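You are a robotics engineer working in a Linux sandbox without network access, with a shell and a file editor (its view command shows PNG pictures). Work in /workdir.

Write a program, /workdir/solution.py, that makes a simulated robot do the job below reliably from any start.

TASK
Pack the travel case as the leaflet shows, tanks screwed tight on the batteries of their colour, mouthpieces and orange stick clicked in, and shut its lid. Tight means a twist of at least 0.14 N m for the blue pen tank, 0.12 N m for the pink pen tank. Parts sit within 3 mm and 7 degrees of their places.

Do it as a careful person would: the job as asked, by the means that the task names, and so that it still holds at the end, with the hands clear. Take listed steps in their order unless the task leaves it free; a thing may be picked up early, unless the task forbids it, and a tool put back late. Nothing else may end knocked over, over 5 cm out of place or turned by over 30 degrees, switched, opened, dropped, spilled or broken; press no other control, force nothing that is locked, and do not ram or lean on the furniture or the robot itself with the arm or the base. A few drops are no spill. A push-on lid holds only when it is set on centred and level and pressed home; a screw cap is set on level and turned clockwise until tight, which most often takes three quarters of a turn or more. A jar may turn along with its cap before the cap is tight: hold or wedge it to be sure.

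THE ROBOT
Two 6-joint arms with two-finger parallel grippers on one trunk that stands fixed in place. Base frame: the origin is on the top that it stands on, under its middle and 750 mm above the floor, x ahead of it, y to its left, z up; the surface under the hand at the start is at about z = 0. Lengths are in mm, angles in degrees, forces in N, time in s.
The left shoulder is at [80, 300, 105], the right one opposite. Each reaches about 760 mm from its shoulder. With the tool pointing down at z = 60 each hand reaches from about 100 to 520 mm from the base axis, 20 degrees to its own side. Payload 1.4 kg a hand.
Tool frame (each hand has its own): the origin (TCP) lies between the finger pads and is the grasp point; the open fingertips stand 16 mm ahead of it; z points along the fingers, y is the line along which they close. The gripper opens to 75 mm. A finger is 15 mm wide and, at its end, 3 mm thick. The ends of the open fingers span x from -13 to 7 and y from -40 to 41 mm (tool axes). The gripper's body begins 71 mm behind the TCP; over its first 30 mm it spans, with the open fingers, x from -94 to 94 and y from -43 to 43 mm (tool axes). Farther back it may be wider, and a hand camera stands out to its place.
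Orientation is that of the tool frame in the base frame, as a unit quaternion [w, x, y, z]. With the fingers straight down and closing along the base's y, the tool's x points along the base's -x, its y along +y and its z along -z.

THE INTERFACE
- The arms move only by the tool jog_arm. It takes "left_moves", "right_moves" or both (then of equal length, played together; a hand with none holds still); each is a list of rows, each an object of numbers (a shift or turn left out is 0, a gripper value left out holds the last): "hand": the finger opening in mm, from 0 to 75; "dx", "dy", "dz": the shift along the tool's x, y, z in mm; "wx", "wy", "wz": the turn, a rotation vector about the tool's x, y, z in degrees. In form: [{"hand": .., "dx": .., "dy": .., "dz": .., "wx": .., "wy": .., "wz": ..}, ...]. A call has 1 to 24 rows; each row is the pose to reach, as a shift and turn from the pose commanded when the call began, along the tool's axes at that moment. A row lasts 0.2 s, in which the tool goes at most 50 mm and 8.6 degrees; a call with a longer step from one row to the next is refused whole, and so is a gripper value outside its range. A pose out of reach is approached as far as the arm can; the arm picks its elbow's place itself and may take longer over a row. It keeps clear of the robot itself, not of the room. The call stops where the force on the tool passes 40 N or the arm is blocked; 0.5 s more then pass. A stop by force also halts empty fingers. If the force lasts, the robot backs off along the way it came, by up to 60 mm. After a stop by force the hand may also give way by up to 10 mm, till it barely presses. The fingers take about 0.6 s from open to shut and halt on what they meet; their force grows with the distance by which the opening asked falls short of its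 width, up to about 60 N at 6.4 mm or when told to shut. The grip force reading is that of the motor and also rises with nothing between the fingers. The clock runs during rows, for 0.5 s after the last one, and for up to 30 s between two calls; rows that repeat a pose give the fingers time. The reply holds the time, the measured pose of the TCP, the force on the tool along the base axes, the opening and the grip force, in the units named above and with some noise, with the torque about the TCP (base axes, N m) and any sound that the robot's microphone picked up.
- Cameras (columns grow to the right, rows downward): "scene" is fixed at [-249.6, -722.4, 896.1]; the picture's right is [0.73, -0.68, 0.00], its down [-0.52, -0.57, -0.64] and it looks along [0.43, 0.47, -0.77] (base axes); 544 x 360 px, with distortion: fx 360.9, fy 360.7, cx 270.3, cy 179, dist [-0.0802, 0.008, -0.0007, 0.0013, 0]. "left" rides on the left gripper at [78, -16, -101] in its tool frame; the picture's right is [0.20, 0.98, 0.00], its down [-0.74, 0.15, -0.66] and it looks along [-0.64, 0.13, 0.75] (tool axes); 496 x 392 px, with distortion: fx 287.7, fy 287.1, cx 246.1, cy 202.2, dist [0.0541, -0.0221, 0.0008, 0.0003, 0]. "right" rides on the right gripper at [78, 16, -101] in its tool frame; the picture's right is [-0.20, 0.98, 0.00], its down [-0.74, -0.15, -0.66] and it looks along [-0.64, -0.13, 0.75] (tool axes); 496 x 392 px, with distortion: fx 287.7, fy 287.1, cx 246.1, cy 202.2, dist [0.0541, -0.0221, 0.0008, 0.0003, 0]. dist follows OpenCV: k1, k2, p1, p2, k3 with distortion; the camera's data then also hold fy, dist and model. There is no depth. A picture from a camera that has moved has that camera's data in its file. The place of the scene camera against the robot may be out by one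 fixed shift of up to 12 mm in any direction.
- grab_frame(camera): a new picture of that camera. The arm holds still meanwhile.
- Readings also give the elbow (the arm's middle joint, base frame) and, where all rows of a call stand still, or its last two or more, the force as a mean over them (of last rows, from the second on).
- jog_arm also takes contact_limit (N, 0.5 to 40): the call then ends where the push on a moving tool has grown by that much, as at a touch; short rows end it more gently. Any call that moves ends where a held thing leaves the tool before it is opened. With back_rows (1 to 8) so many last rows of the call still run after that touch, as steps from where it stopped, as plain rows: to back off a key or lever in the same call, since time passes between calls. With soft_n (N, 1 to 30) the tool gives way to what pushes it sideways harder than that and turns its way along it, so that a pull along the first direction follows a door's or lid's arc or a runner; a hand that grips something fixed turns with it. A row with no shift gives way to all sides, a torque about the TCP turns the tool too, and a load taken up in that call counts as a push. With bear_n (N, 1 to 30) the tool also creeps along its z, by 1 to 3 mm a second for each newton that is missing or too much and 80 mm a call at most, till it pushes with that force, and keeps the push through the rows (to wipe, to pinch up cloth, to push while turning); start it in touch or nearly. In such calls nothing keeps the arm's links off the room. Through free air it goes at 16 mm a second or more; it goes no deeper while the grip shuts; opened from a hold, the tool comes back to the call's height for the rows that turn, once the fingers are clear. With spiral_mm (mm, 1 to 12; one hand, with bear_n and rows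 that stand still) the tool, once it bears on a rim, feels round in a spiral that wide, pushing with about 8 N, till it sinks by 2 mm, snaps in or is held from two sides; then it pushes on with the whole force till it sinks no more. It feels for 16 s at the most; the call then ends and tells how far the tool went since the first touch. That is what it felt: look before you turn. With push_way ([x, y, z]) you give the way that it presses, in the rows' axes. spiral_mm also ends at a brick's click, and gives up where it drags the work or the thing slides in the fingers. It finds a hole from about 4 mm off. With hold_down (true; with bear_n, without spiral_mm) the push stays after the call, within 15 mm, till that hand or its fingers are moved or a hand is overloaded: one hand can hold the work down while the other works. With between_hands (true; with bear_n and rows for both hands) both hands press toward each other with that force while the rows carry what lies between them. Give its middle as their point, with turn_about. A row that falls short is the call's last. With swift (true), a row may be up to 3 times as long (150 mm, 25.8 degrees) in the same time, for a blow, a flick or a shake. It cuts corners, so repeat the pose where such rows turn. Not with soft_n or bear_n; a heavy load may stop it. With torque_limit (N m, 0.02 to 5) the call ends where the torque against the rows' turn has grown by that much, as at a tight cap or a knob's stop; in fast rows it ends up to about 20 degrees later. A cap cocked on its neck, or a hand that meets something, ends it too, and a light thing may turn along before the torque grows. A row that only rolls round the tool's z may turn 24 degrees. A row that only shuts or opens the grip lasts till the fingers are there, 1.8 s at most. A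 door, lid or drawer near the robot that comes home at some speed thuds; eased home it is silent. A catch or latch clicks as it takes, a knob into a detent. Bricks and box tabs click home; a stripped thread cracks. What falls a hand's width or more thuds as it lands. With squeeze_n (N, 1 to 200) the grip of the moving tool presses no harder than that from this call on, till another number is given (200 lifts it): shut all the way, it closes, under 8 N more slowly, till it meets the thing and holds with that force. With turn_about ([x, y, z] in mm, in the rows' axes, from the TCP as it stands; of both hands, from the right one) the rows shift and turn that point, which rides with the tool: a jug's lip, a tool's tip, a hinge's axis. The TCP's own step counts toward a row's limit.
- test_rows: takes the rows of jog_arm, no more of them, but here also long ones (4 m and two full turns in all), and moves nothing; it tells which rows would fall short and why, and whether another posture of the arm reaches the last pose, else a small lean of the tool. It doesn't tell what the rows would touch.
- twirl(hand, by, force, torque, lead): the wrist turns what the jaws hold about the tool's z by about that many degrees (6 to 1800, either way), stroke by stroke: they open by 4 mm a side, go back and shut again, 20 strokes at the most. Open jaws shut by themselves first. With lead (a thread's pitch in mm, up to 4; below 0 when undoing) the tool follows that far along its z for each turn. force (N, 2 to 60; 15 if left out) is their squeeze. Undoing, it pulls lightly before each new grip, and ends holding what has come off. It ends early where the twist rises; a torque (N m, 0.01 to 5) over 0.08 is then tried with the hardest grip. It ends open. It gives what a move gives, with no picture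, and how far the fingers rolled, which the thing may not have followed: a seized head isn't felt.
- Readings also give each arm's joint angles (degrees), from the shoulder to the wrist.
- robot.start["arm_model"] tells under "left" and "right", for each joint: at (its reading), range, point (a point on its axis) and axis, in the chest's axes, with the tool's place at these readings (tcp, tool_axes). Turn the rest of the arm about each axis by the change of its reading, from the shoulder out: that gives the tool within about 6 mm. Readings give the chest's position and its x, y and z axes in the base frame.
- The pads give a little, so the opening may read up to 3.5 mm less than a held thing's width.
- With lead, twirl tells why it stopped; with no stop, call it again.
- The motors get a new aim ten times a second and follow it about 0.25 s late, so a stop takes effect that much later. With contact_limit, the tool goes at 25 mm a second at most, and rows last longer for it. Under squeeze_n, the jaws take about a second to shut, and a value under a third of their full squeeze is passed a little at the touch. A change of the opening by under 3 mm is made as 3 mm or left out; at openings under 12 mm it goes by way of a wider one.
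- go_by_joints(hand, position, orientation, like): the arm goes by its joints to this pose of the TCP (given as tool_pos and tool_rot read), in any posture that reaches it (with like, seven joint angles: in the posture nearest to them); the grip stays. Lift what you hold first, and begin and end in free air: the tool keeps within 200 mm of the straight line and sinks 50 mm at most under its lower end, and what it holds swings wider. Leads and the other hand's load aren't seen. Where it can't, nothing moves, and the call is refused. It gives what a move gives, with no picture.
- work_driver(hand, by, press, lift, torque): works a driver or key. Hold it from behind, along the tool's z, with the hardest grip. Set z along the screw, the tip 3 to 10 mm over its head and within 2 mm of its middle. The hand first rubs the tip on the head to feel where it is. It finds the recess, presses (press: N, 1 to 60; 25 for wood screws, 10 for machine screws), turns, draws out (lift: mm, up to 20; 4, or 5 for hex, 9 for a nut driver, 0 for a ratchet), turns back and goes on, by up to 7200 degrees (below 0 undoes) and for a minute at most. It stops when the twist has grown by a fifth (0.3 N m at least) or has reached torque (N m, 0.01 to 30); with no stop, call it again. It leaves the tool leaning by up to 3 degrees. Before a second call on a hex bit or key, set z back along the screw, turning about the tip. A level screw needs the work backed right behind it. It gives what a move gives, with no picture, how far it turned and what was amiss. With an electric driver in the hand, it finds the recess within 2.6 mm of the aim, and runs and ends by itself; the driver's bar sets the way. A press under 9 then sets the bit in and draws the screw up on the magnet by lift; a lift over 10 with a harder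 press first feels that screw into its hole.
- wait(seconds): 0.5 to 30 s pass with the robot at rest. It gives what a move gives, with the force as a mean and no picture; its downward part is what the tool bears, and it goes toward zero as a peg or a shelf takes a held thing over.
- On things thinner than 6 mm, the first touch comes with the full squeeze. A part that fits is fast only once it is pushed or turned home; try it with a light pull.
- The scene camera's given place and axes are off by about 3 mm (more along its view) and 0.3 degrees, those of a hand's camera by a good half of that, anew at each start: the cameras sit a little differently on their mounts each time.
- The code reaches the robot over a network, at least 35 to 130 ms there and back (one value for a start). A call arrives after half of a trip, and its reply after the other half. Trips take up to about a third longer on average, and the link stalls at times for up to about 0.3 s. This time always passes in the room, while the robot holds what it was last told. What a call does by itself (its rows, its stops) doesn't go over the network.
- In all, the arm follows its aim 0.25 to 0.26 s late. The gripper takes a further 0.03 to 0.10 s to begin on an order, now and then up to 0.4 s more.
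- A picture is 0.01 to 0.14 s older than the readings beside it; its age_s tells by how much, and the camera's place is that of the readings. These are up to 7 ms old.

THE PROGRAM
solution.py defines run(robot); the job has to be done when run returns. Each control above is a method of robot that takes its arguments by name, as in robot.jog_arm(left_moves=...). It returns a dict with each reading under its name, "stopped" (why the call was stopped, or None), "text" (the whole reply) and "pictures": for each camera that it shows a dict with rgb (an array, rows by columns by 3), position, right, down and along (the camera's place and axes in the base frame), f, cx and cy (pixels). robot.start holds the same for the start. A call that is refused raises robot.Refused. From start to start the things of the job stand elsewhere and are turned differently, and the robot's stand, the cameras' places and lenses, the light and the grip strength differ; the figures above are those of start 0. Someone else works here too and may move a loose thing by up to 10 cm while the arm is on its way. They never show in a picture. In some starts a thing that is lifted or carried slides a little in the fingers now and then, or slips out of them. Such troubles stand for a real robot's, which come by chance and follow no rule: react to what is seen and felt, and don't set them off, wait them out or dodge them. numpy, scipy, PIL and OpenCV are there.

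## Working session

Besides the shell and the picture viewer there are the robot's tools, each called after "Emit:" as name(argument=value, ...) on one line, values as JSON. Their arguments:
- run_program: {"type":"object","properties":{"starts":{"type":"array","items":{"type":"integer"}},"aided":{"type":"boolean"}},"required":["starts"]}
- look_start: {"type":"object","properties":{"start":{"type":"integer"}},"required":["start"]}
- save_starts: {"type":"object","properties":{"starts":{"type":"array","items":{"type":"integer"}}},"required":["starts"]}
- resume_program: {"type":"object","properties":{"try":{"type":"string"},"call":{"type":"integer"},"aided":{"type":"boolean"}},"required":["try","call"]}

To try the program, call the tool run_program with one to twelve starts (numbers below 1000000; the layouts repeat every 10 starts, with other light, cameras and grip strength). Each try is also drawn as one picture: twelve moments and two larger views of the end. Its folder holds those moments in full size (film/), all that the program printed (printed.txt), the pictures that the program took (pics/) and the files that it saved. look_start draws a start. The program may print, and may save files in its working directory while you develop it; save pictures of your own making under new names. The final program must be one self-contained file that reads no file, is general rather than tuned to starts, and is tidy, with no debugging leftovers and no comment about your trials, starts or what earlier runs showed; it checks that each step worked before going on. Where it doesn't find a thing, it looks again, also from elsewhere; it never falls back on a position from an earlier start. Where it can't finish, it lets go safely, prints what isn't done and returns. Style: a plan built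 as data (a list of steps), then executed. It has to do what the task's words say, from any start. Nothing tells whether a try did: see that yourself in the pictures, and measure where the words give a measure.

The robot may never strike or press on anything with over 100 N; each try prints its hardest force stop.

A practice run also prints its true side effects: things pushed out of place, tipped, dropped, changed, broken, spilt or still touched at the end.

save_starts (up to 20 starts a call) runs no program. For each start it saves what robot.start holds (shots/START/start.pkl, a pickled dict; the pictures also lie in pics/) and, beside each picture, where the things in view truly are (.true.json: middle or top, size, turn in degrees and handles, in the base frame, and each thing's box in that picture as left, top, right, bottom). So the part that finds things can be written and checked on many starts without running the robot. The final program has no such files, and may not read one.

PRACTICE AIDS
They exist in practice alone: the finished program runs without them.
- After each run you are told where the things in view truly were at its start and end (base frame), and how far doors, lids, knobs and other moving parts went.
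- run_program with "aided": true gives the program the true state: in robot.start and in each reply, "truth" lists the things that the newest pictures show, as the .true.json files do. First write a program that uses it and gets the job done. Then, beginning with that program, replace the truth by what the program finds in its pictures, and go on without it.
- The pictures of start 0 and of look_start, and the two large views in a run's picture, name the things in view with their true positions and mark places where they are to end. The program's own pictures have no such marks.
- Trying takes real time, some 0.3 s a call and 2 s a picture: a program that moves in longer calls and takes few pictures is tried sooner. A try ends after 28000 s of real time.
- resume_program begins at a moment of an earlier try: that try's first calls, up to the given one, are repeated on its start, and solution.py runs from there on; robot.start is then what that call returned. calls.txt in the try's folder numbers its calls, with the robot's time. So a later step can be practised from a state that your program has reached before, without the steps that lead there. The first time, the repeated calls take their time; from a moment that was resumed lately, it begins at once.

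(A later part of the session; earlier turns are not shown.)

```bash
cd /workdir && cat src/j_hands.py
```

```text
# ---------------------------------------------------------------- taking and setting parts

FINGERTIP, HOVER, TILT = 16.3, 12.0, 9.0
ALL_ROUND = range(0, 360, 10)
LOST = "lost"

# How a part is taken: tool poses in its frame, its width between the pads, the squeeze, how far it is lifted out,
# and what speaks against this grip where there are several.
Grip = namedtuple("Grip", "poses width force lift cost", defaults=[0])
# A hole: what it is in, where its mouth is on that, its depth, the yaws at which its part goes in, how many degrees the
# part is then turned, and with how many newtons at the most it is pushed till it clicks.
Hole = namedtuple("Hole", "base entry depth yaws turn click", defaults=[ALL_ROUND, 0, 0])
# Where a part lies in the case; where along it and how far past its axis it is held; its width there; from how far above
# its seat it is let go; and, for a square part, the corner of its pocket that has the least x and y.
Bed = namedtuple("Bed", "seat station past width drop corner")


def rings(*sizes):
    """The middle of a plane and, for each (radius, count), a ring of points round it."""
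    return [(0.0, 0.0)] + [(r * math.cos(a), r * math.sin(a)) for r, count in sizes for a in np.arange(count) * 2 * np.pi / count]


def from_above(height, yaws=ALL_ROUND, lean=0.0):
    """Tool poses in a standing part's frame, with the fingertips down to that height on it."""
    return [shift(z=height) @ spin(Z, yaw) @ spin(Y, 180 - lean) @ shift(z=-FINGERTIP) for yaw in yaws]


def leaning_grips(height, width, force, lift, leans, turns=(ALL_ROUND,)):
    """Grips from above, one for each lean of the hand (the first is liked best) and each set of yaws."""
    return [Grip(from_above(height, yaws, lean), width, force, lift, abs(lean - leans[0]) / 2) for lean in leans for yaws in turns]


def from_the_side(station, past, yaws=ALL_ROUND, way=1, lean=0.0):
    """Tool poses in a part's frame, across its axis and with the fingertips so far past it; x runs that way along it."""
    return [shift(z=station) @ spin(Z, yaw) @ spin(Y, -90 * way) @ shift(z=past) @ spin(Y, -lean) @ shift(z=-FINGERTIP) for yaw in yaws]


def for_laying(bed, lean, way=1):
    """Tool poses in a part's frame with which it can be laid on its bed."""
    return from_the_side(bed.station - way * lean / 6, bed.past, (90, 270) if bed.corner else ALL_ROUND, way, lean)


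def raised(T, mm):
    return shift(z=mm) @ T


def tipped(corner, tilt):
    """A turn about a corner that raises what lies toward +x and +y of it."""
    return frame(corner) @ spin(X, tilt) @ spin(Y, -tilt) @ inv(frame(corner))


def between_pads(local, shape):
    """A part's pose in the tool's frame, once the pads have squared it up between them."""
    axis = local[:3, 2]
    if isinstance(shape, Round):
        face = unit(Y - axis[1] * axis)
    else:
        face = max((sign * local[:3, k] for k in (0, 1) for sign in (-1, 1)), key=lambda v: v[1])
    pivot = local[:3, 3] + axis * ((10 * Z - local[:3, 3]) @ axis)
    return frame(pivot * vec(1, 0, 1), turn(np.degrees(np.cross(face, Y)))) @ frame(-pivot) @ local


def trusted(fit):
    return fit.share > 0.55 and fit.count > 10


class Hands(Cell):
    def body_of(self, thing):
        while isinstance(thing.parent, Thing):
            thing = thing.parent
        return thing

    def root_of(self, thing):
        """The part that a thing is fitted to and that stands by itself, or the thing."""
        while isinstance(thing.parent, Thing) and thing.parent.parent is not None:
            thing = thing.parent
        return thing

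    def ends_of(self, part):
        """The two ends of a part with all that is fitted to it, in its frame."""
        return np.outer((0, max(T[2, 3] + thing.shape.length for thing, T in self.world.family(part))), Z)

    # ------------------------------------------------------------ seeing parts

    def see_part(self, view, part):
        """Note how a part stands or lies in its place."""
        part = self.root_of(part)
        if part.seat[2, 2] < 0.5:
            play, leans = (0.2, 0.4, 1.5, 1, 0.3, 0.5), rings()
        elif part.shape.length > 60:
            play, leans = (0.4, 0.4, 0.1, 2, 2, 0.5), rings((2, 6), (4, 10), (6.2, 12), (8.5, 16))
        else:
            play, leans = (0.4, 0.4, 0.1, 0.8, 0.8, 0.5), rings()
        fit = self.world.fit_part(view, part, part.seat, part.seat @ shift(z=8), play, [(0, 0, 0, a, b, 0) for a, b in leans])
        trace("part", part.name, fit.share, fit.count, fit.miss)
        if trusted(fit):
            part.local, part.untouched = fit.local, False

    def see_load(self, view, part):
        """Note how a part sits between the fingers; that it has slid is believed once it is plain or has been seen twice."""
        tries, hunch, part.hunch = [(0, 0, 0, 0, a, 0) for a in (0, -2, 2)], part.hunch, None
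        fit = self.world.fit_part(view, part, part.seat, shift(z=10), (0.6, 0.25, 0.6, 0.7, 2, 1), tries)
        if fit.share < 0.72:
            slid = self.world.fit_slid(view, part)
            trace("slid?", part.name, fit.share, fit.count, slid.share, slid.count, slid.miss)
            if slid.share > 0.7 and slid.count > 1.15 * fit.count + 4:
                ends = self.ends_of(part)
                again = hunch is not None and np.abs(apply(hunch, ends) - apply(slid.local, ends)).max() < 2
                if not again and slid.count < fit.count + 25:
                    part.hunch = slid.local
                    return
                trace("slid!")
                part.seat, fit = slid.local, slid
        trace("load", part.name, fit.share, fit.count, fit.miss, fit.local[:3, 3], fit.local[:3, 2] * 57.3)
        if trusted(fit):
            part.local = between_pads(fit.local, part.shape) if isinstance(part.shape, Block) else fit.local

    def check_place(self, arm, part):
        """See that a part that was let go has come to rest in its place; if it seems not to, look from elsewhere."""
        world, body, seen = self.world, part.parent, None
        middle = self.ends_of(part).mean(0)
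        pivot = frame(apply(part.seat, middle))
        tries = [(0, 0, z, 0, 0, 0) for z in (0, 3, 6)] + [(0, 0, 4, 0, a, 0) for a in (-4, 4)]
        for roll in (None, 40, -40):
            view = self.see(arm, body) if roll is None else self.overlook(arm, world.pose(body) @ pivot, (25, 25), 190, 20, roll)
            if roll is None or self.sight(view, body):
                fit = world.fit_part(view, part, part.seat, pivot, (1, 0.6, 3, 2, 2, 0.7), tries)
                trace("placed", part.name, fit.share, fit.count, fit.miss)
                if trusted(fit):
                    if np.linalg.norm(fit.miss[:3]) < 2.8 and np.linalg.norm(fit.miss[3:]) < 6:
                        return
                    seen = fit.local
        if seen is not None:
            part.put(body, seen)
        raise Trouble(f"the {part.name} isn't in its place")

    # ------------------------------------------------------------ one hand

    def close_on(self, arm, part, width, force):
        """Shut the fingers on a part, and see by their opening that they have it."""
        got = arm.grip(0, force)
        trace("grip", part.name, got)
        if not -3 < got - width < 5:
            raise Trouble(f"the {arm.hand} hand missed the {part.name}")

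    def attach(self, part, arm):
        part.put(arm.hand, between_pads(inv(arm.pose) @ self.world.pose(part), part.shape))

    def way_to_take(self, arm, part, grip, later=lambda hold: []):
        """The pose for gripping and one above it; later gives, for a way to hold the part, poses that must be in reach too."""
        here = self.world.pose(part)
        ways = [(0.02 * abs(arm.roll(here @ G)) - hover, [here @ G, raised(here @ G, max(hover, grip.lift))] + later(G))
                for G in grip.poses for hover in (28, 18)]
        return arm.best(ways, grip.width + 18, [thing for thing, _ in self.world.family(part)], checked=2)

    def take(self, arm, part, grip, later=lambda hold: []):
        """Get a part into a hand, unless it is there."""
        world, other = self.world, self.arms[OTHER[arm.hand]]
        if part.parent == LOST:
            raise Trouble(f"the {part.name} has fallen")
        if part.parent == other.hand:
            self.hand_over(other, arm, part, grip)
        if part.parent == arm.hand:
            return
        self.park(other)
        poses, _ = self.way_to_take(arm, part, grip, later)
        if poses is None:
            raise Trouble(f"no room to take the {part.name}")
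        body, hold = self.body_of(part), inv(world.pose(part)) @ poses[0]
        arm.travel(poses[1], grip.width + 18)
        self.see_part(self.see(arm, body), part)
        arm.slide(world.pose(part) @ hold, 8)
        self.see_part(self.see(arm, body), part)
        arm.settle(world.pose(part) @ hold, across=0.6)
        self.close_on(arm, part, grip.width, grip.force)
        world.belief.doubt(body, 0.3, 0.2)
        self.see(arm, body)
        self.attach(part, arm)
        world.belief.doubt(body, 0.3, 0.2)
        arm.slide(raised(arm.pose, grip.lift), 5)
        self.see_load(arm.look(), part)

    def way_into(self, arm, hold, width, hole):
        """Poses above a hole and on the way down into it, for a part that the tool has at hold."""
        def goal(gap, yaw):
            return mouth @ shift(z=gap) @ spin(Z, yaw) @ hold

        mouth = self.world.pose(hole.base) @ hole.entry
        ways = [(0.02 * abs(arm.roll(goal(0, yaw - hole.turn / 2))),
                 [goal(HOVER, yaw)] + [goal(-0.6 * hole.depth, yaw - a) for a in range(0, hole.turn + 1, 30)] + [goal(-hole.depth, yaw)])
                for yaw in hole.yaws]
        return arm.best(ways, width + 7, [hole.base] if hole.base.parent else [], loaded=False, checked=-1)

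    def fetch(self, arm, part, grips, hole):
        """Take a part by the grip that leaves the most room, both where it stands and at the hole, and set it in there."""
        def merit(grip):
            return self.way_to_take(arm, part, grip)[1] + self.way_into(arm, grip.poses[0], grip.width, hole)[1] - grip.cost

        grip = max(grips, key=merit) if isinstance(part.parent, Thing) else grips[0]
        trace("lean", part.name, math.degrees(math.asin(-grip.poses[0][2, 0])))
        self.take(arm, part, grip)
        self.insert(arm, part, hole)

    def insert(self, arm, part, hole):
        """Bring a held part's lower end into a hole, feeling round for it where it isn't met at once."""
        base, entry, depth, click = hole.base, hole.entry, hole.depth, hole.click
        world, body, root, heard = self.world, self.body_of(base), self.root_of(base), len(self.world.sounds)

        def goal(gap, yaw, aside=(0, 0)):
            return world.pose(base) @ entry @ shift(*aside, gap) @ spin(Z, yaw) @ inv(part.local)

        def sunk():
            p = (inv(world.pose(base) @ entry) @ world.pose(part))[:3, 3]
            trace("sunk", p, world.force[arm.hand])
            return -p[2]

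        def look():
            view = self.see(arm, body)
            if base is not body:
                self.see_part(view, base)
            return view

        def clicks(aside):
            arm.slide(goal(-2, yaw, aside), 2, free=False)
            upright = world.pose(body) @ root.seat @ inv(world.pose(root)) @ goal(0, yaw)
            for _ in range(click // 2 + 4):
                deep, force = sunk(), world.force[arm.hand][2]
                inside = deep - force / 10 > 1.5
                if "snap" in " ".join(world.sounds[heard:]) or deep > depth + 1.5 or force > (click if inside else 11):
                    break
                arm.bear(upright if inside else goal(0, yaw, aside), 2.5)
            arm.ease()
            return "snap" in " ".join(world.sounds[heard:])

        def sinks(aside):
            arm.slide(goal(-min(depth, 4) - 1.5, yaw, aside), 2, free=False)
            for _ in range(2):
                if 2 < sunk() < depth - 2:
                    arm.slide(raised(arm.pose, sunk() - depth - 1), 3, free=False)
            return sunk() > max(depth / 2, depth - 3)

        poses, _ = self.way_into(arm, inv(part.local), arm.opening + 1, hole)
        if poses is None:
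            raise Trouble(f"no room to set the {part.name}")
        yaw = yaw_of(inv(world.pose(base) @ entry) @ poses[0] @ part.local)
        arm.travel(goal(HOVER, yaw))
        self.see_load(look(), part)
        if part.hunch is not None:
            arm.slide(goal(HOVER, yaw, (8, 8)))
            self.see_load(look(), part)
        for attempt, aside in enumerate(2 * rings() + 2 * rings((0.7, 5)) + rings((1.4, 7))):
            arm.slide(goal(3, yaw, aside), 6, free=attempt == 0)
            if attempt % 3 == 2:
                self.see_load(look(), part)
            elif attempt < 2 or click:
                look()
            arm.settle(goal(2.5, yaw, aside), part.local[:3, 3], across=0.45)
            trace("ready")
            if clicks(aside) if click else sinks(aside):
                return
        raise Trouble(f"the {part.name} doesn't go in")

    def let_go(self, arm, part, parent, local, wider=10, rise=25):
        arm.ease()
        arm.grip(arm.opening + wider)
        part.put(parent, local)
        arm.slide(raised(arm.pose, rise), 8)

    def lean_for(self, arm, bed):
        """How a hand has to lean along a part to lay it on its bed."""
        ways, case = [], self.world.pose(self.things["case"])
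        for lean in (0, 8, 16, 24, -10):
            T = min((bed.seat @ G for G in for_laying(bed, lean)), key=lambda T: T[2, 2])
            dipped = tipped(bed.corner, TILT) @ T if bed.corner else T
            ways.append((abs(lean - 4) / 8, [case @ raised(T, 45), case @ raised(dipped, 20), case @ raised(dipped, 6), case @ T]))
        poses, _ = arm.best(ways, 30, loaded=False, checked=2)
        if poses is None:
            raise Trouble(f"the {arm.hand} hand can't reach into the case")
        return round(-math.degrees(math.asin((case @ bed.seat)[:3, 2] @ poses[0][:3, 2])))

    def lay(self, arm, part, bed):
        """Lower a part that is held level onto its bed, turned about itself to suit the hand.

        A square part goes in by a corner, which is first dipped in and slid into the pocket's.
        """
        world, case, ends, drop = self.world, self.things["case"], self.ends_of(part), bed.drop
        seat = min((bed.seat @ spin(Z, a) for a in range(0, 360, 180 if bed.corner else 2)), key=lambda T: (T @ inv(part.local))[2, 2])
        clear = FOAM_TOP + part.shape.thickness / 2 - seat[2, 3]

        def goal(gap, aside=(0, 0), tilt=0):
            return world.pose(case) @ shift(*aside, gap) @ tipped(bed.corner or 0 * Z, tilt) @ seat @ inv(part.local)

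        def heights():
            off = apply(inv(world.pose(case)) @ world.pose(part), ends) - apply(seat, ends)
            trace("at", off, world.force[arm.hand])
            return off[:, 2]

        tilt, shove = (TILT, 3.2) if bed.corner else (0, 0)
        arm.travel(goal(clear + 22))
        self.see_load(self.see(arm, case), part)
        for aside in np.array([(0, 0), (0, 0), (1, 0), (-1, 0), (0, 1), (0, -1), (2, 0), (-2, 0)]):
            arm.slide(goal(clear + 4, aside + shove, tilt), 6)
            self.see_load(self.see(arm, case), part)
            arm.settle(goal(clear + 2, aside + shove, tilt), across=0.5)
            trace("ready")
            dip = clear - 4
            if bed.corner:
                arm.slide(goal(clear - 7, aside + shove, tilt), 2, free=False)
                arm.ease()
                dip = (arm.pose - goal(0, aside + shove, tilt))[2, 3]
                trace("dip", dip - clear)
                arm.slide(goal(dip, aside - shove, tilt), 2, free=False)
                trace("cornered", apply(inv(world.pose(case)), arm.pose[:3, 3]) - apply(inv(world.pose(case)), goal(dip, (0, 0), tilt)[:3, 3]))
            arm.follow([goal(dip + f * (drop - 1.5 - dip), aside - shove * (1 - 0.8 * f), tilt * max(1 - 1.5 * f, 0))
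                        for f in np.linspace(0, 1, 8)], free=False)
            for _ in range(2):
                if heights().mean() > drop + 1.5:
                    arm.bear(goal(drop, aside), 2.5)
            self.see_load(self.see(arm, case), part)
            if heights().mean() < drop + 2.5 and heights().max() < drop + 4.5:
                self.let_go(arm, part, case, seat, 8)
                return
        raise Trouble(f"the {part.name} doesn't go into its pocket")

    # ------------------------------------------------------------ two hands

    def meeting(self, giver, taker, part, holds, rolls, spare):
        """Where to hold a part out, and which of the taker's holds suits.

        One hand has the part by its end, at one of the wrist's rolls and with room to roll on; the other comes from the side.
        """
        world, own = self.world, inv(part.local)
        endwise, sidewise = (giver, taker) if abs(own[2, 2]) > 0.8 else (taker, giver)
        pairs = [{giver: own, taker: hold} for hold in holds]
        clear = {arm: world.clearance(arm.hand, 50, partner=False) for arm in (giver, taker)}
        s, ranked = SIDE[endwise.hand], []
        for x, y, z, pitch, roll in itertools.product((260, 300, 340), (-40, 0, 40), (250, 290, 330), (45, 60), rolls):
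            T = pointing((x, s * y, z), -50 * s, pitch, roll) @ shift(z=-60)
            joints = {endwise: [endwise.joints(T @ spin(Z, more)) for more in spare]}
            if min(map(joint_room, joints[endwise])) < 5:
                continue
            pair = max(pairs, key=lambda pair: joint_room(inverse(sidewise.hand, T @ inv(pair[endwise]) @ pair[sidewise])))
            at = T @ inv(pair[endwise])
            joints[sidewise] = [sidewise.joints(at @ pair[sidewise])]
            joints[taker].append(taker.joints(at @ pair[taker] @ shift(z=-45)))
            room = min(map(joint_room, joints[giver] + joints[taker]))
            if room > 5:
                gap = min(clear[arm](np.array(joints[arm])).min() for arm in joints)
                held = world.balls(giver.hand, np.array(joints[giver]), 26, loaded=False)
                between = min(apart(*world.balls(taker.hand, q, 50), *held).min() for q in joints[taker])
                ranked.append((min(room, 15) + min(gap, 40) + 2 * min(between, 25), gap, between, at @ own, pair[taker]))
        _, gap, between, T, hold = max(ranked, key=lambda entry: entry[0], default=(0, 0, 0, None, None))
        trace("meet", gap, between, len(ranked))
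        if gap < 20 or between < 6:
            raise Trouble("no room for the hands to meet")
        return T, hold

    def meet(self, giver, taker, part, grip, rolls, spare=(0,)):
        """Hold a part out and close the other hand on it."""
        world = self.world
        self.park(taker)
        T, hold = self.meeting(giver, taker, part, grip.poses, rolls, spare)
        giver.travel(T)
        self.see_load(giver.look(), part)
        taker.travel(world.pose(part) @ hold @ shift(z=-45), 50)
        for back in (45, 25, 0):
            taker.settle(world.pose(part) @ hold @ shift(z=-back), across=2, along=2)
            fit = world.fit_offered(taker.look(), part)
            trace("offered", fit.share, fit.count, fit.miss)
            if fit.share < 0.4:
                raise Trouble(f"the {part.name} isn't seen in the {giver.hand} hand")
            fit.take()
        taker.settle(world.pose(part) @ hold, across=0.7, along=0.7)
        self.close_on(taker, part, grip.width, grip.force)
        self.attach(part, taker)

    def hand_over(self, giver, taker, part, grip):
        self.meet(giver, taker, part, grip, range(-90, 91, 15 if isinstance(part.shape, Block) else 60))
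        self.withdraw(giver)
        self.see_load(taker.look(), part)

    def withdraw(self, arm):
        """Open a hand, draw it back along its fingers and take it out of the way."""
        arm.grip(min(arm.opening + 20, 75))
        arm.slide(arm.pose @ shift(z=-50))
        self.park(arm)

    # ------------------------------------------------------------ after trouble

    def get_clear(self):
        """Note what has fallen, and bring both hands out from among the things, an empty one first."""
        for arm in self.arms.values():
            arm.ease()
            if arm.load and arm.opening < 3:
                arm.load.put(LOST, None)
        for arm in sorted(self.arms.values(), key=lambda arm: arm.load is not None):
            if arm.load is None:
                arm.grip(min(arm.opening + 14, 75))
            if self.world.clearance(arm.hand, arm.opening)(arm.q)[0] < 15:
                ways = [raised(arm.pose, mm) if arm.load else arm.pose @ shift(z=-mm) for mm in (45, 30, 15)]
                arm.slide(next((T for T in ways if joint_room(arm.joints(T)) > 0), arm.pose), 6)
            self.park(arm)

    def put_down(self, arm):
        """Set what a hand holds on the bare table beside one of the bodies."""
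        world, part = self.world, arm.load
        height = max((apply(T, ball[:3])[2] for thing, T in world.family(arm.hand) for ball in filling(thing.shape)), default=0)
        height = max(height + (0 if abs(part.local[2, 2]) > 0.8 else part.shape.thickness / 2), FINGERTIP + 1)
        ways = []
        for body, a, b, roll in itertools.product(world.bodies, (-1, 0, 1), (-1, 0, 1), (-90, -45, 0, 45, 90)):
            p = apply(world.pose(body), (a * (body.shape.ground[0] + 35), b * (body.shape.ground[1] + 35), height))
            T = pointing(p, arm.heading(p), 0, roll)
            if p[0] > 140:
                ways.append((arm.distance(p) / 100, [raised(T, 20), raised(T, 45), T]))
        poses, _ = arm.best(ways, arm.opening + 10, least=8, checked=2)
        if poses is None:
            raise Trouble(f"no room to put the {part.name} down")
        arm.travel(poses[1])
        arm.slide(poses[2], 3, free=False)
        self.let_go(arm, part, LOST, None, rise=45)
        self.park(arm)
```

```bash
cd /workdir && cat src/k_job.py src/l_run.py
```

```text
# ---------------------------------------------------------------- the steps of the job

TANK_ON_BATTERY, STICK_ON_PLUG = 70.0, 36.9
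TIGHT = 0.14

BY_TANK = Grip(from_above(21), 13.8, 40, 20)
BY_MOUTHPIECE = leaning_grips(10.5, 8.4, 50, 15, (15, 0, -12))
BY_STICK = leaning_grips(22, 9.6, 50, 20, (0, -12, 12), ((0,), (180,)))
BY_COIL = leaning_grips(15, 10.7, 30, 22, (0, -12, 12, -22, 22))
BY_CAP = leaning_grips(32, 14.4, 30, 22, (0, -12, 12, -22, 22))
PEN_BY_TANK = Grip(from_above(TANK_ON_BATTERY + 21), 13.8, 40, 20)
PEN_BY_BATTERY = Grip(from_the_side(45, 17), 13.5, 200, 0)
PLUG_BY_STICK = Grip(from_above(STICK_ON_PLUG + 22, (0, 180)), 9.6, 50, 25)


def lying(x, y, z):
    return shift(x, y, z) @ spin(Y, 90)


PEN_BEDS = {colour: Bed(lying(-99.75, y, 19.7), 48, 5.5, 13.5, 0, None) for colour, y in PEN_SLOTS.items()}
CAR_PLUG_BED = Bed(lying(0.3, 18, 22), 24, 2.5, 19.8, 3.5, None)
WALL_PLUG_BED = Bed(lying(-100, 18, 23) @ spin(Z, 90), 31, -1.7, 30, 2.5, (-84.3, 3, 12))


class Packer(Hands):
    """The fitter is the arm at the holder of the pen parts; the packer is the other one.

    Each step goes by where its part is just now, so that it can be begun again after trouble.
    """

    def __init__(self, robot):
        super().__init__(robot)
        self.case, self.stand, self.lid = (self.things[name] for name in ("case", "pen parts holder", "lid"))
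        self.fitter = self.packer = None
        self.lid_touched = False

    def look_round(self):
        self.survey(self.world.bodies)
        self.fitter = self.nearest(self.world.pose(self.stand)[:3, 3])
        self.packer = self.arms[OTHER[self.fitter.hand]]

    def start_tank(self, colour):
        """Set a tank on its battery, turn it till the thread has caught, and see that the battery comes up with it."""
        world, arm, tank, battery = self.world, self.fitter, self.things[f"{colour} tank"], self.things[f"{colour} battery"]
        self.fetch(arm, tank, [BY_TANK], Hole(battery, shift(z=74), 2.7, turn=180))
        seat = world.pose(battery) @ shift(z=68)
        yaw = yaw_of(inv(seat) @ world.pose(tank))
        arm.follow([seat @ spin(Z, yaw - a) @ inv(tank.local) for a in np.linspace(7.5, 180, 24)], free=False)
        arm.ease()
        arm.slide(raised(arm.pose, 24), 5)
        view, hold, socket = self.see(arm, self.stand), tank.local, battery.seat
        left = world.fit_part(view, battery, battery.local, socket, (0.4, 0.4, 0.1, 2, 2, 0.5))
        caught = shift(z=TANK_ON_BATTERY + 1.3)
        battery.put(arm.hand, hold @ inv(caught))
        came = world.fit_part(view, battery, battery.local, shift(z=10), (0.6, 0.25, 0.6, 0.7, 2, 1))
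        trace("caught", came.share, came.count, left.share, left.count)
        if came.share < left.share:
            battery.put(self.stand, socket)
            raise Trouble("the thread didn't catch")
        tank.put(battery, caught)
        self.see_load(view, battery)

    def tighten_tank(self, colour):
        """Turn the tank stroke by stroke while the other hand holds the battery, till it slips there at a good twist."""
        world, arm, tank, battery = self.world, self.fitter, self.things[f"{colour} tank"], self.things[f"{colour} battery"]
        self.take(arm, battery, PEN_BY_TANK)
        self.meet(arm, self.packer, battery, PEN_BY_BATTERY, (0,), (-100, -50, 0, 50, 100))
        yaw, angle, surplus = yaw_of(inv(world.pose(battery)) @ arm.pose) + 180, 0, 0.0

        def rolled(angle):
            return world.pose(battery) @ shift(z=TANK_ON_BATTERY) @ from_above(21, [yaw])[0] @ spin(Z, angle) @ shift(3)

        def grip_anew(start, end, force):
            arm.grip(28)
            self.see_load(arm.look(), battery)
            arm.follow([rolled(a) for a in np.linspace(start, end, 2 + abs(end - start) // 8)])
            arm.settle(rolled(end), across=1.2, along=1.5, tries=2)
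            self.close_on(arm, tank, BY_TANK.width, force)

        def roll_on(end):
            """Gives the twist, as the mean of what the two wrists feel."""
            arm.follow([rolled(end - a) for a in (33, 26, 19, 12, 6, 0, 0, 0)], free=False)
            return (world.torque[arm.hand] - world.torque[self.packer.hand]) @ world.pose(battery)[:3, 2] / 2

        for segment in range(50):
            if segment % 5 == 0:
                grip_anew(angle, -100, 48)
            angle = 40 * (segment % 5) - 60
            twisted = roll_on(angle)
            trace("twist", twisted)
            surplus += max(twisted - TIGHT, 0)
            if surplus > 0.14:
                break
        else:
            raise Trouble(f"the {colour} tank doesn't come tight")
        tank.put(battery, shift(z=TANK_ON_BATTERY))
        grip_anew(angle, 0, BY_TANK.force)
        self.attach(battery, arm)
        self.withdraw(self.packer)
        self.see_load(arm.look(), battery)

    def stand_pen(self, colour):
        self.set_upright(self.fitter, self.things[f"{colour} battery"], [PEN_BY_TANK], self.stand, BATTERY_SOCKETS[colour], 16)

    def pack_upright(self, name, grips, place, depth):
        self.set_upright(self.packer, self.things[name], grips, self.case, place, depth)

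    def set_upright(self, arm, part, grips, body, place, depth):
        self.fetch(arm, part, grips, Hole(body, shift(*place, body.shape.top), depth))
        self.let_go(arm, part, body, shift(*place, body.shape.top - depth), rise=28)
        self.check_place(arm, part)

    def click_mouthpiece(self, colour):
        arm, part, tank = self.fitter, self.things[f"{colour} mouthpiece"], self.things[f"{colour} tank"]
        self.fetch(arm, part, BY_MOUTHPIECE, Hole(tank, shift(z=45), 6, click=18))
        self.let_go(arm, part, tank, shift(z=39), rise=14)

    def click_stick(self):
        """The stick is keyed: it goes in facing as it and the plug stand in their holder."""
        arm, stick, plug = self.fitter, self.things["stick"], self.things["wall plug"]
        self.fetch(arm, stick, BY_STICK, Hole(plug, shift(z=46), 9, (0,), click=28))
        self.let_go(arm, stick, plug, shift(z=STICK_ON_PLUG))

    def pack_lying(self, name, bed, standing=None):
        """Lay a part on its bed. One that stands is taken by the fitter, with that grip, and handed over."""
        world, arm, part = self.world, self.packer, self.things[name]
        if part.parent in (self.stand, self.fitter.hand):
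            self.take(self.fitter, part, standing)
            self.hand_over(self.fitter, arm, part, Grip(for_laying(bed, self.lean_for(arm, bed)), bed.width, 200, 0))
        elif isinstance(part.parent, Thing):
            holds = [G for way in (-1, 1) for lean in (0, 16) for G in for_laying(bed, lean, way)
                     if (part.local @ G)[2, 2] < 0 and abs((part.local @ G)[2, 1]) < 0.09]
            self.take(arm, part, Grip(holds, bed.width, 30, 25), lambda hold: [world.pose(self.case) @ raised(bed.seat, 3) @ hold])
        if part.parent != arm.hand:
            raise Trouble(f"the {name} has fallen")
        self.lay(arm, part, bed)
        self.check_place(arm, part)

    def see_lid(self):
        """Look at the lid from above; gives the angle at which its outline fits best and is filled with dark."""
        world, arm, lid = self.world, self.packer, self.lid
        for roll in (None, 50, -50):
            lid.local = Lid.hinged(75)
            view, fits = self.overlook(arm, world.pose(self.case), (110, 80), 300, 35, roll), {}
            for angle in range(0, 113, 4):
                hinged = Lid.hinged(angle)
                if view.pic.dark_share(apply(inv(world.camera(view)) @ world.pose(self.case) @ hinged, Lid.face)) > 0.85:
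                    fit = world.fit_part(view, lid, hinged, hinged, (1, 1, 1, 1.5, 0.5, 0.5), reaches=(5, 3, 2))
                    trace("lid seen", angle, fit.share, fit.count, fit.miss)
                    if trusted(fit):
                        fits[angle - fit.miss[3]] = fit.share ** 4 * fit.count
            if fits:
                lid.local = Lid.hinged(max(fits, key=fits.get))
                self.park(arm)
                return max(fits, key=fits.get)
        raise Trouble("the lid isn't seen")

    def lower_lid(self, start):
        """Take the lid's side wall loosely between the fingers, bring it down till it lies on one of them, and draw that out."""
        world, opening = self.world, 58

        def fork(angle, side, slope, skew, flip, back=0):
            hinged = Lid.hinged(angle)
            along = apply(spin(Z, skew) @ spin(Y, -side * slope), -side * X)
            across = flip * unit(hinged[:3, 2] - along * (along @ hinged[:3, 2]))
            rim = frame(apply(hinged, (side * 112.5, -148, 0)), np.array([np.cross(across, along), across, along]).T)
            overlap = 12 + opening * max(along @ hinged[:3, 2], 0)
            return world.pose(self.case) @ rim @ shift(2, flip * (opening / 2 - 2), overlap - FINGERTIP - back)

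        ranked = []
        for arm in self.arms.values():
            standing = world.clearance(arm.hand, opening, partner=False)
            moving = world.clearance(arm.hand, opening, [self.lid], partner=False)
            for way in itertools.product((-1, 1), (30, 38, 46, 54), (-40, -20, 0, 20, 40), (-1, 1)):
                joints = [arm.joints(fork(start, *way, 50))] + [arm.joints(fork(a, *way)) for a in np.linspace(start, 18, 5)]
                room = min(map(joint_room, joints + [arm.joints(fork(6, *way, back)) for back in (0, 40)]))
                if room > 4:
                    gap = min(standing(joints[0])[0], moving(np.array(joints)).min())
                    ranked.append((min(room, 12) + min(gap, 20) - way[1] / 5 - abs(way[2]) / 5, gap, arm, way))
        _, gap, arm, way = max(ranked, key=lambda entry: entry[0], default=(0,) * 4)
        trace("lid", gap, arm and arm.hand, way, len(ranked))
        if gap < 5:
            raise Trouble("no room to take the lid")
        self.park(self.arms[OTHER[arm.hand]])
        arm.travel(fork(start, *way, 50), opening)
        self.lid_touched = True
        arm.slide(fork(start, *way), 6)
        arm.follow([fork(a, *way) for a in np.r_[np.arange(start, 20, -2.5), np.arange(20, 5.9, -1)]], free=False)
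        self.lid.local = Lid.hinged(0)
        out = frame(14 * way[0] * world.pose(self.case)[:3, 0]) @ arm.pose
        for _ in range(2):
            arm.slide(out, 1, free=False)
        arm.slide(arm.pose @ shift(z=-40))
        self.park(arm)

    def shut_lid(self):
        angle = self.see_lid() if self.lid_touched else LID_OPEN
        if angle > 20:
            self.lower_lid(angle - 4)
            angle = self.see_lid()
        if angle > 2.5:
            raise Trouble(f"the lid stands {angle:.0f} degrees open")

    def carry_out(self, step):
        """Do a step; after trouble, get clear, look again and begin it anew. Tells whether it got done."""
        for attempt in range(4):
            try:
                if attempt:
                    self.get_clear()
                    missing = self.look_again() if self.fitter else []
                    if missing and not self.lid_touched:
                        self.survey(missing)
                step.action(self, *step.arguments)
                return True
            except (Trouble, self.robot.Refused) as trouble:
                trace("again", trouble)
                print(f"Trouble while trying to {step.words}: {trouble}.")
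        return False

    def give_up(self):
        try:
            self.get_clear()
            for arm in self.arms.values():
                if arm.load:
                    self.put_down(arm)
        except (Trouble, self.robot.Refused) as trouble:
            print(f"Trouble while letting go: {trouble}.")


# ---------------------------------------------------------------- the plan

Step = namedtuple("Step", "words action arguments")


def plan():
    steps = [Step("find the case and the holders", Packer.look_round, ())]
    for colour in BATTERY_SOCKETS:
        steps += [Step(f"start the {colour} tank on its battery", Packer.start_tank, (colour,)),
                  Step(f"screw the {colour} tank tight", Packer.tighten_tank, (colour,)),
                  Step(f"stand the {colour} pen back", Packer.stand_pen, (colour,))]
    steps += [Step(f"click the {colour} pen's mouthpiece in", Packer.click_mouthpiece, (colour,)) for colour in BATTERY_SOCKETS]
    steps += [Step(f"pack the {colour} pen", Packer.pack_lying, (f"{colour} battery", bed, PEN_BY_TANK))
              for colour, bed in PEN_BEDS.items()]
    steps += [Step("pack the car plug", Packer.pack_lying, ("car plug", CAR_PLUG_BED)),
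              Step("click the stick into the wall plug", Packer.click_stick, ()),
              Step("pack the wall plug", Packer.pack_lying, ("wall plug", WALL_PLUG_BED, PLUG_BY_STICK))]
    steps += [Step(f"pack coil {k}", Packer.pack_upright, (f"coil {k}", BY_COIL, hole, 11)) for k, hole in enumerate(COIL_HOLES, 1)]
    steps += [Step(f"pack the {colour} refill", Packer.pack_upright, (f"{colour} refill", BY_CAP, (RING_X, y), 16))
              for colour, y in RINGS.items()]
    return steps + [Step("shut the lid", Packer.shut_lid, ())]


def run(robot):
    packer, steps = Packer(robot), plan()
    for k, step in enumerate(steps):
        if not packer.carry_out(step):
            packer.give_up()
            print("Not done: " + "; ".join(left.words for left in steps[k:]) + ".")
            return
    print("The case is packed and shut.")
```

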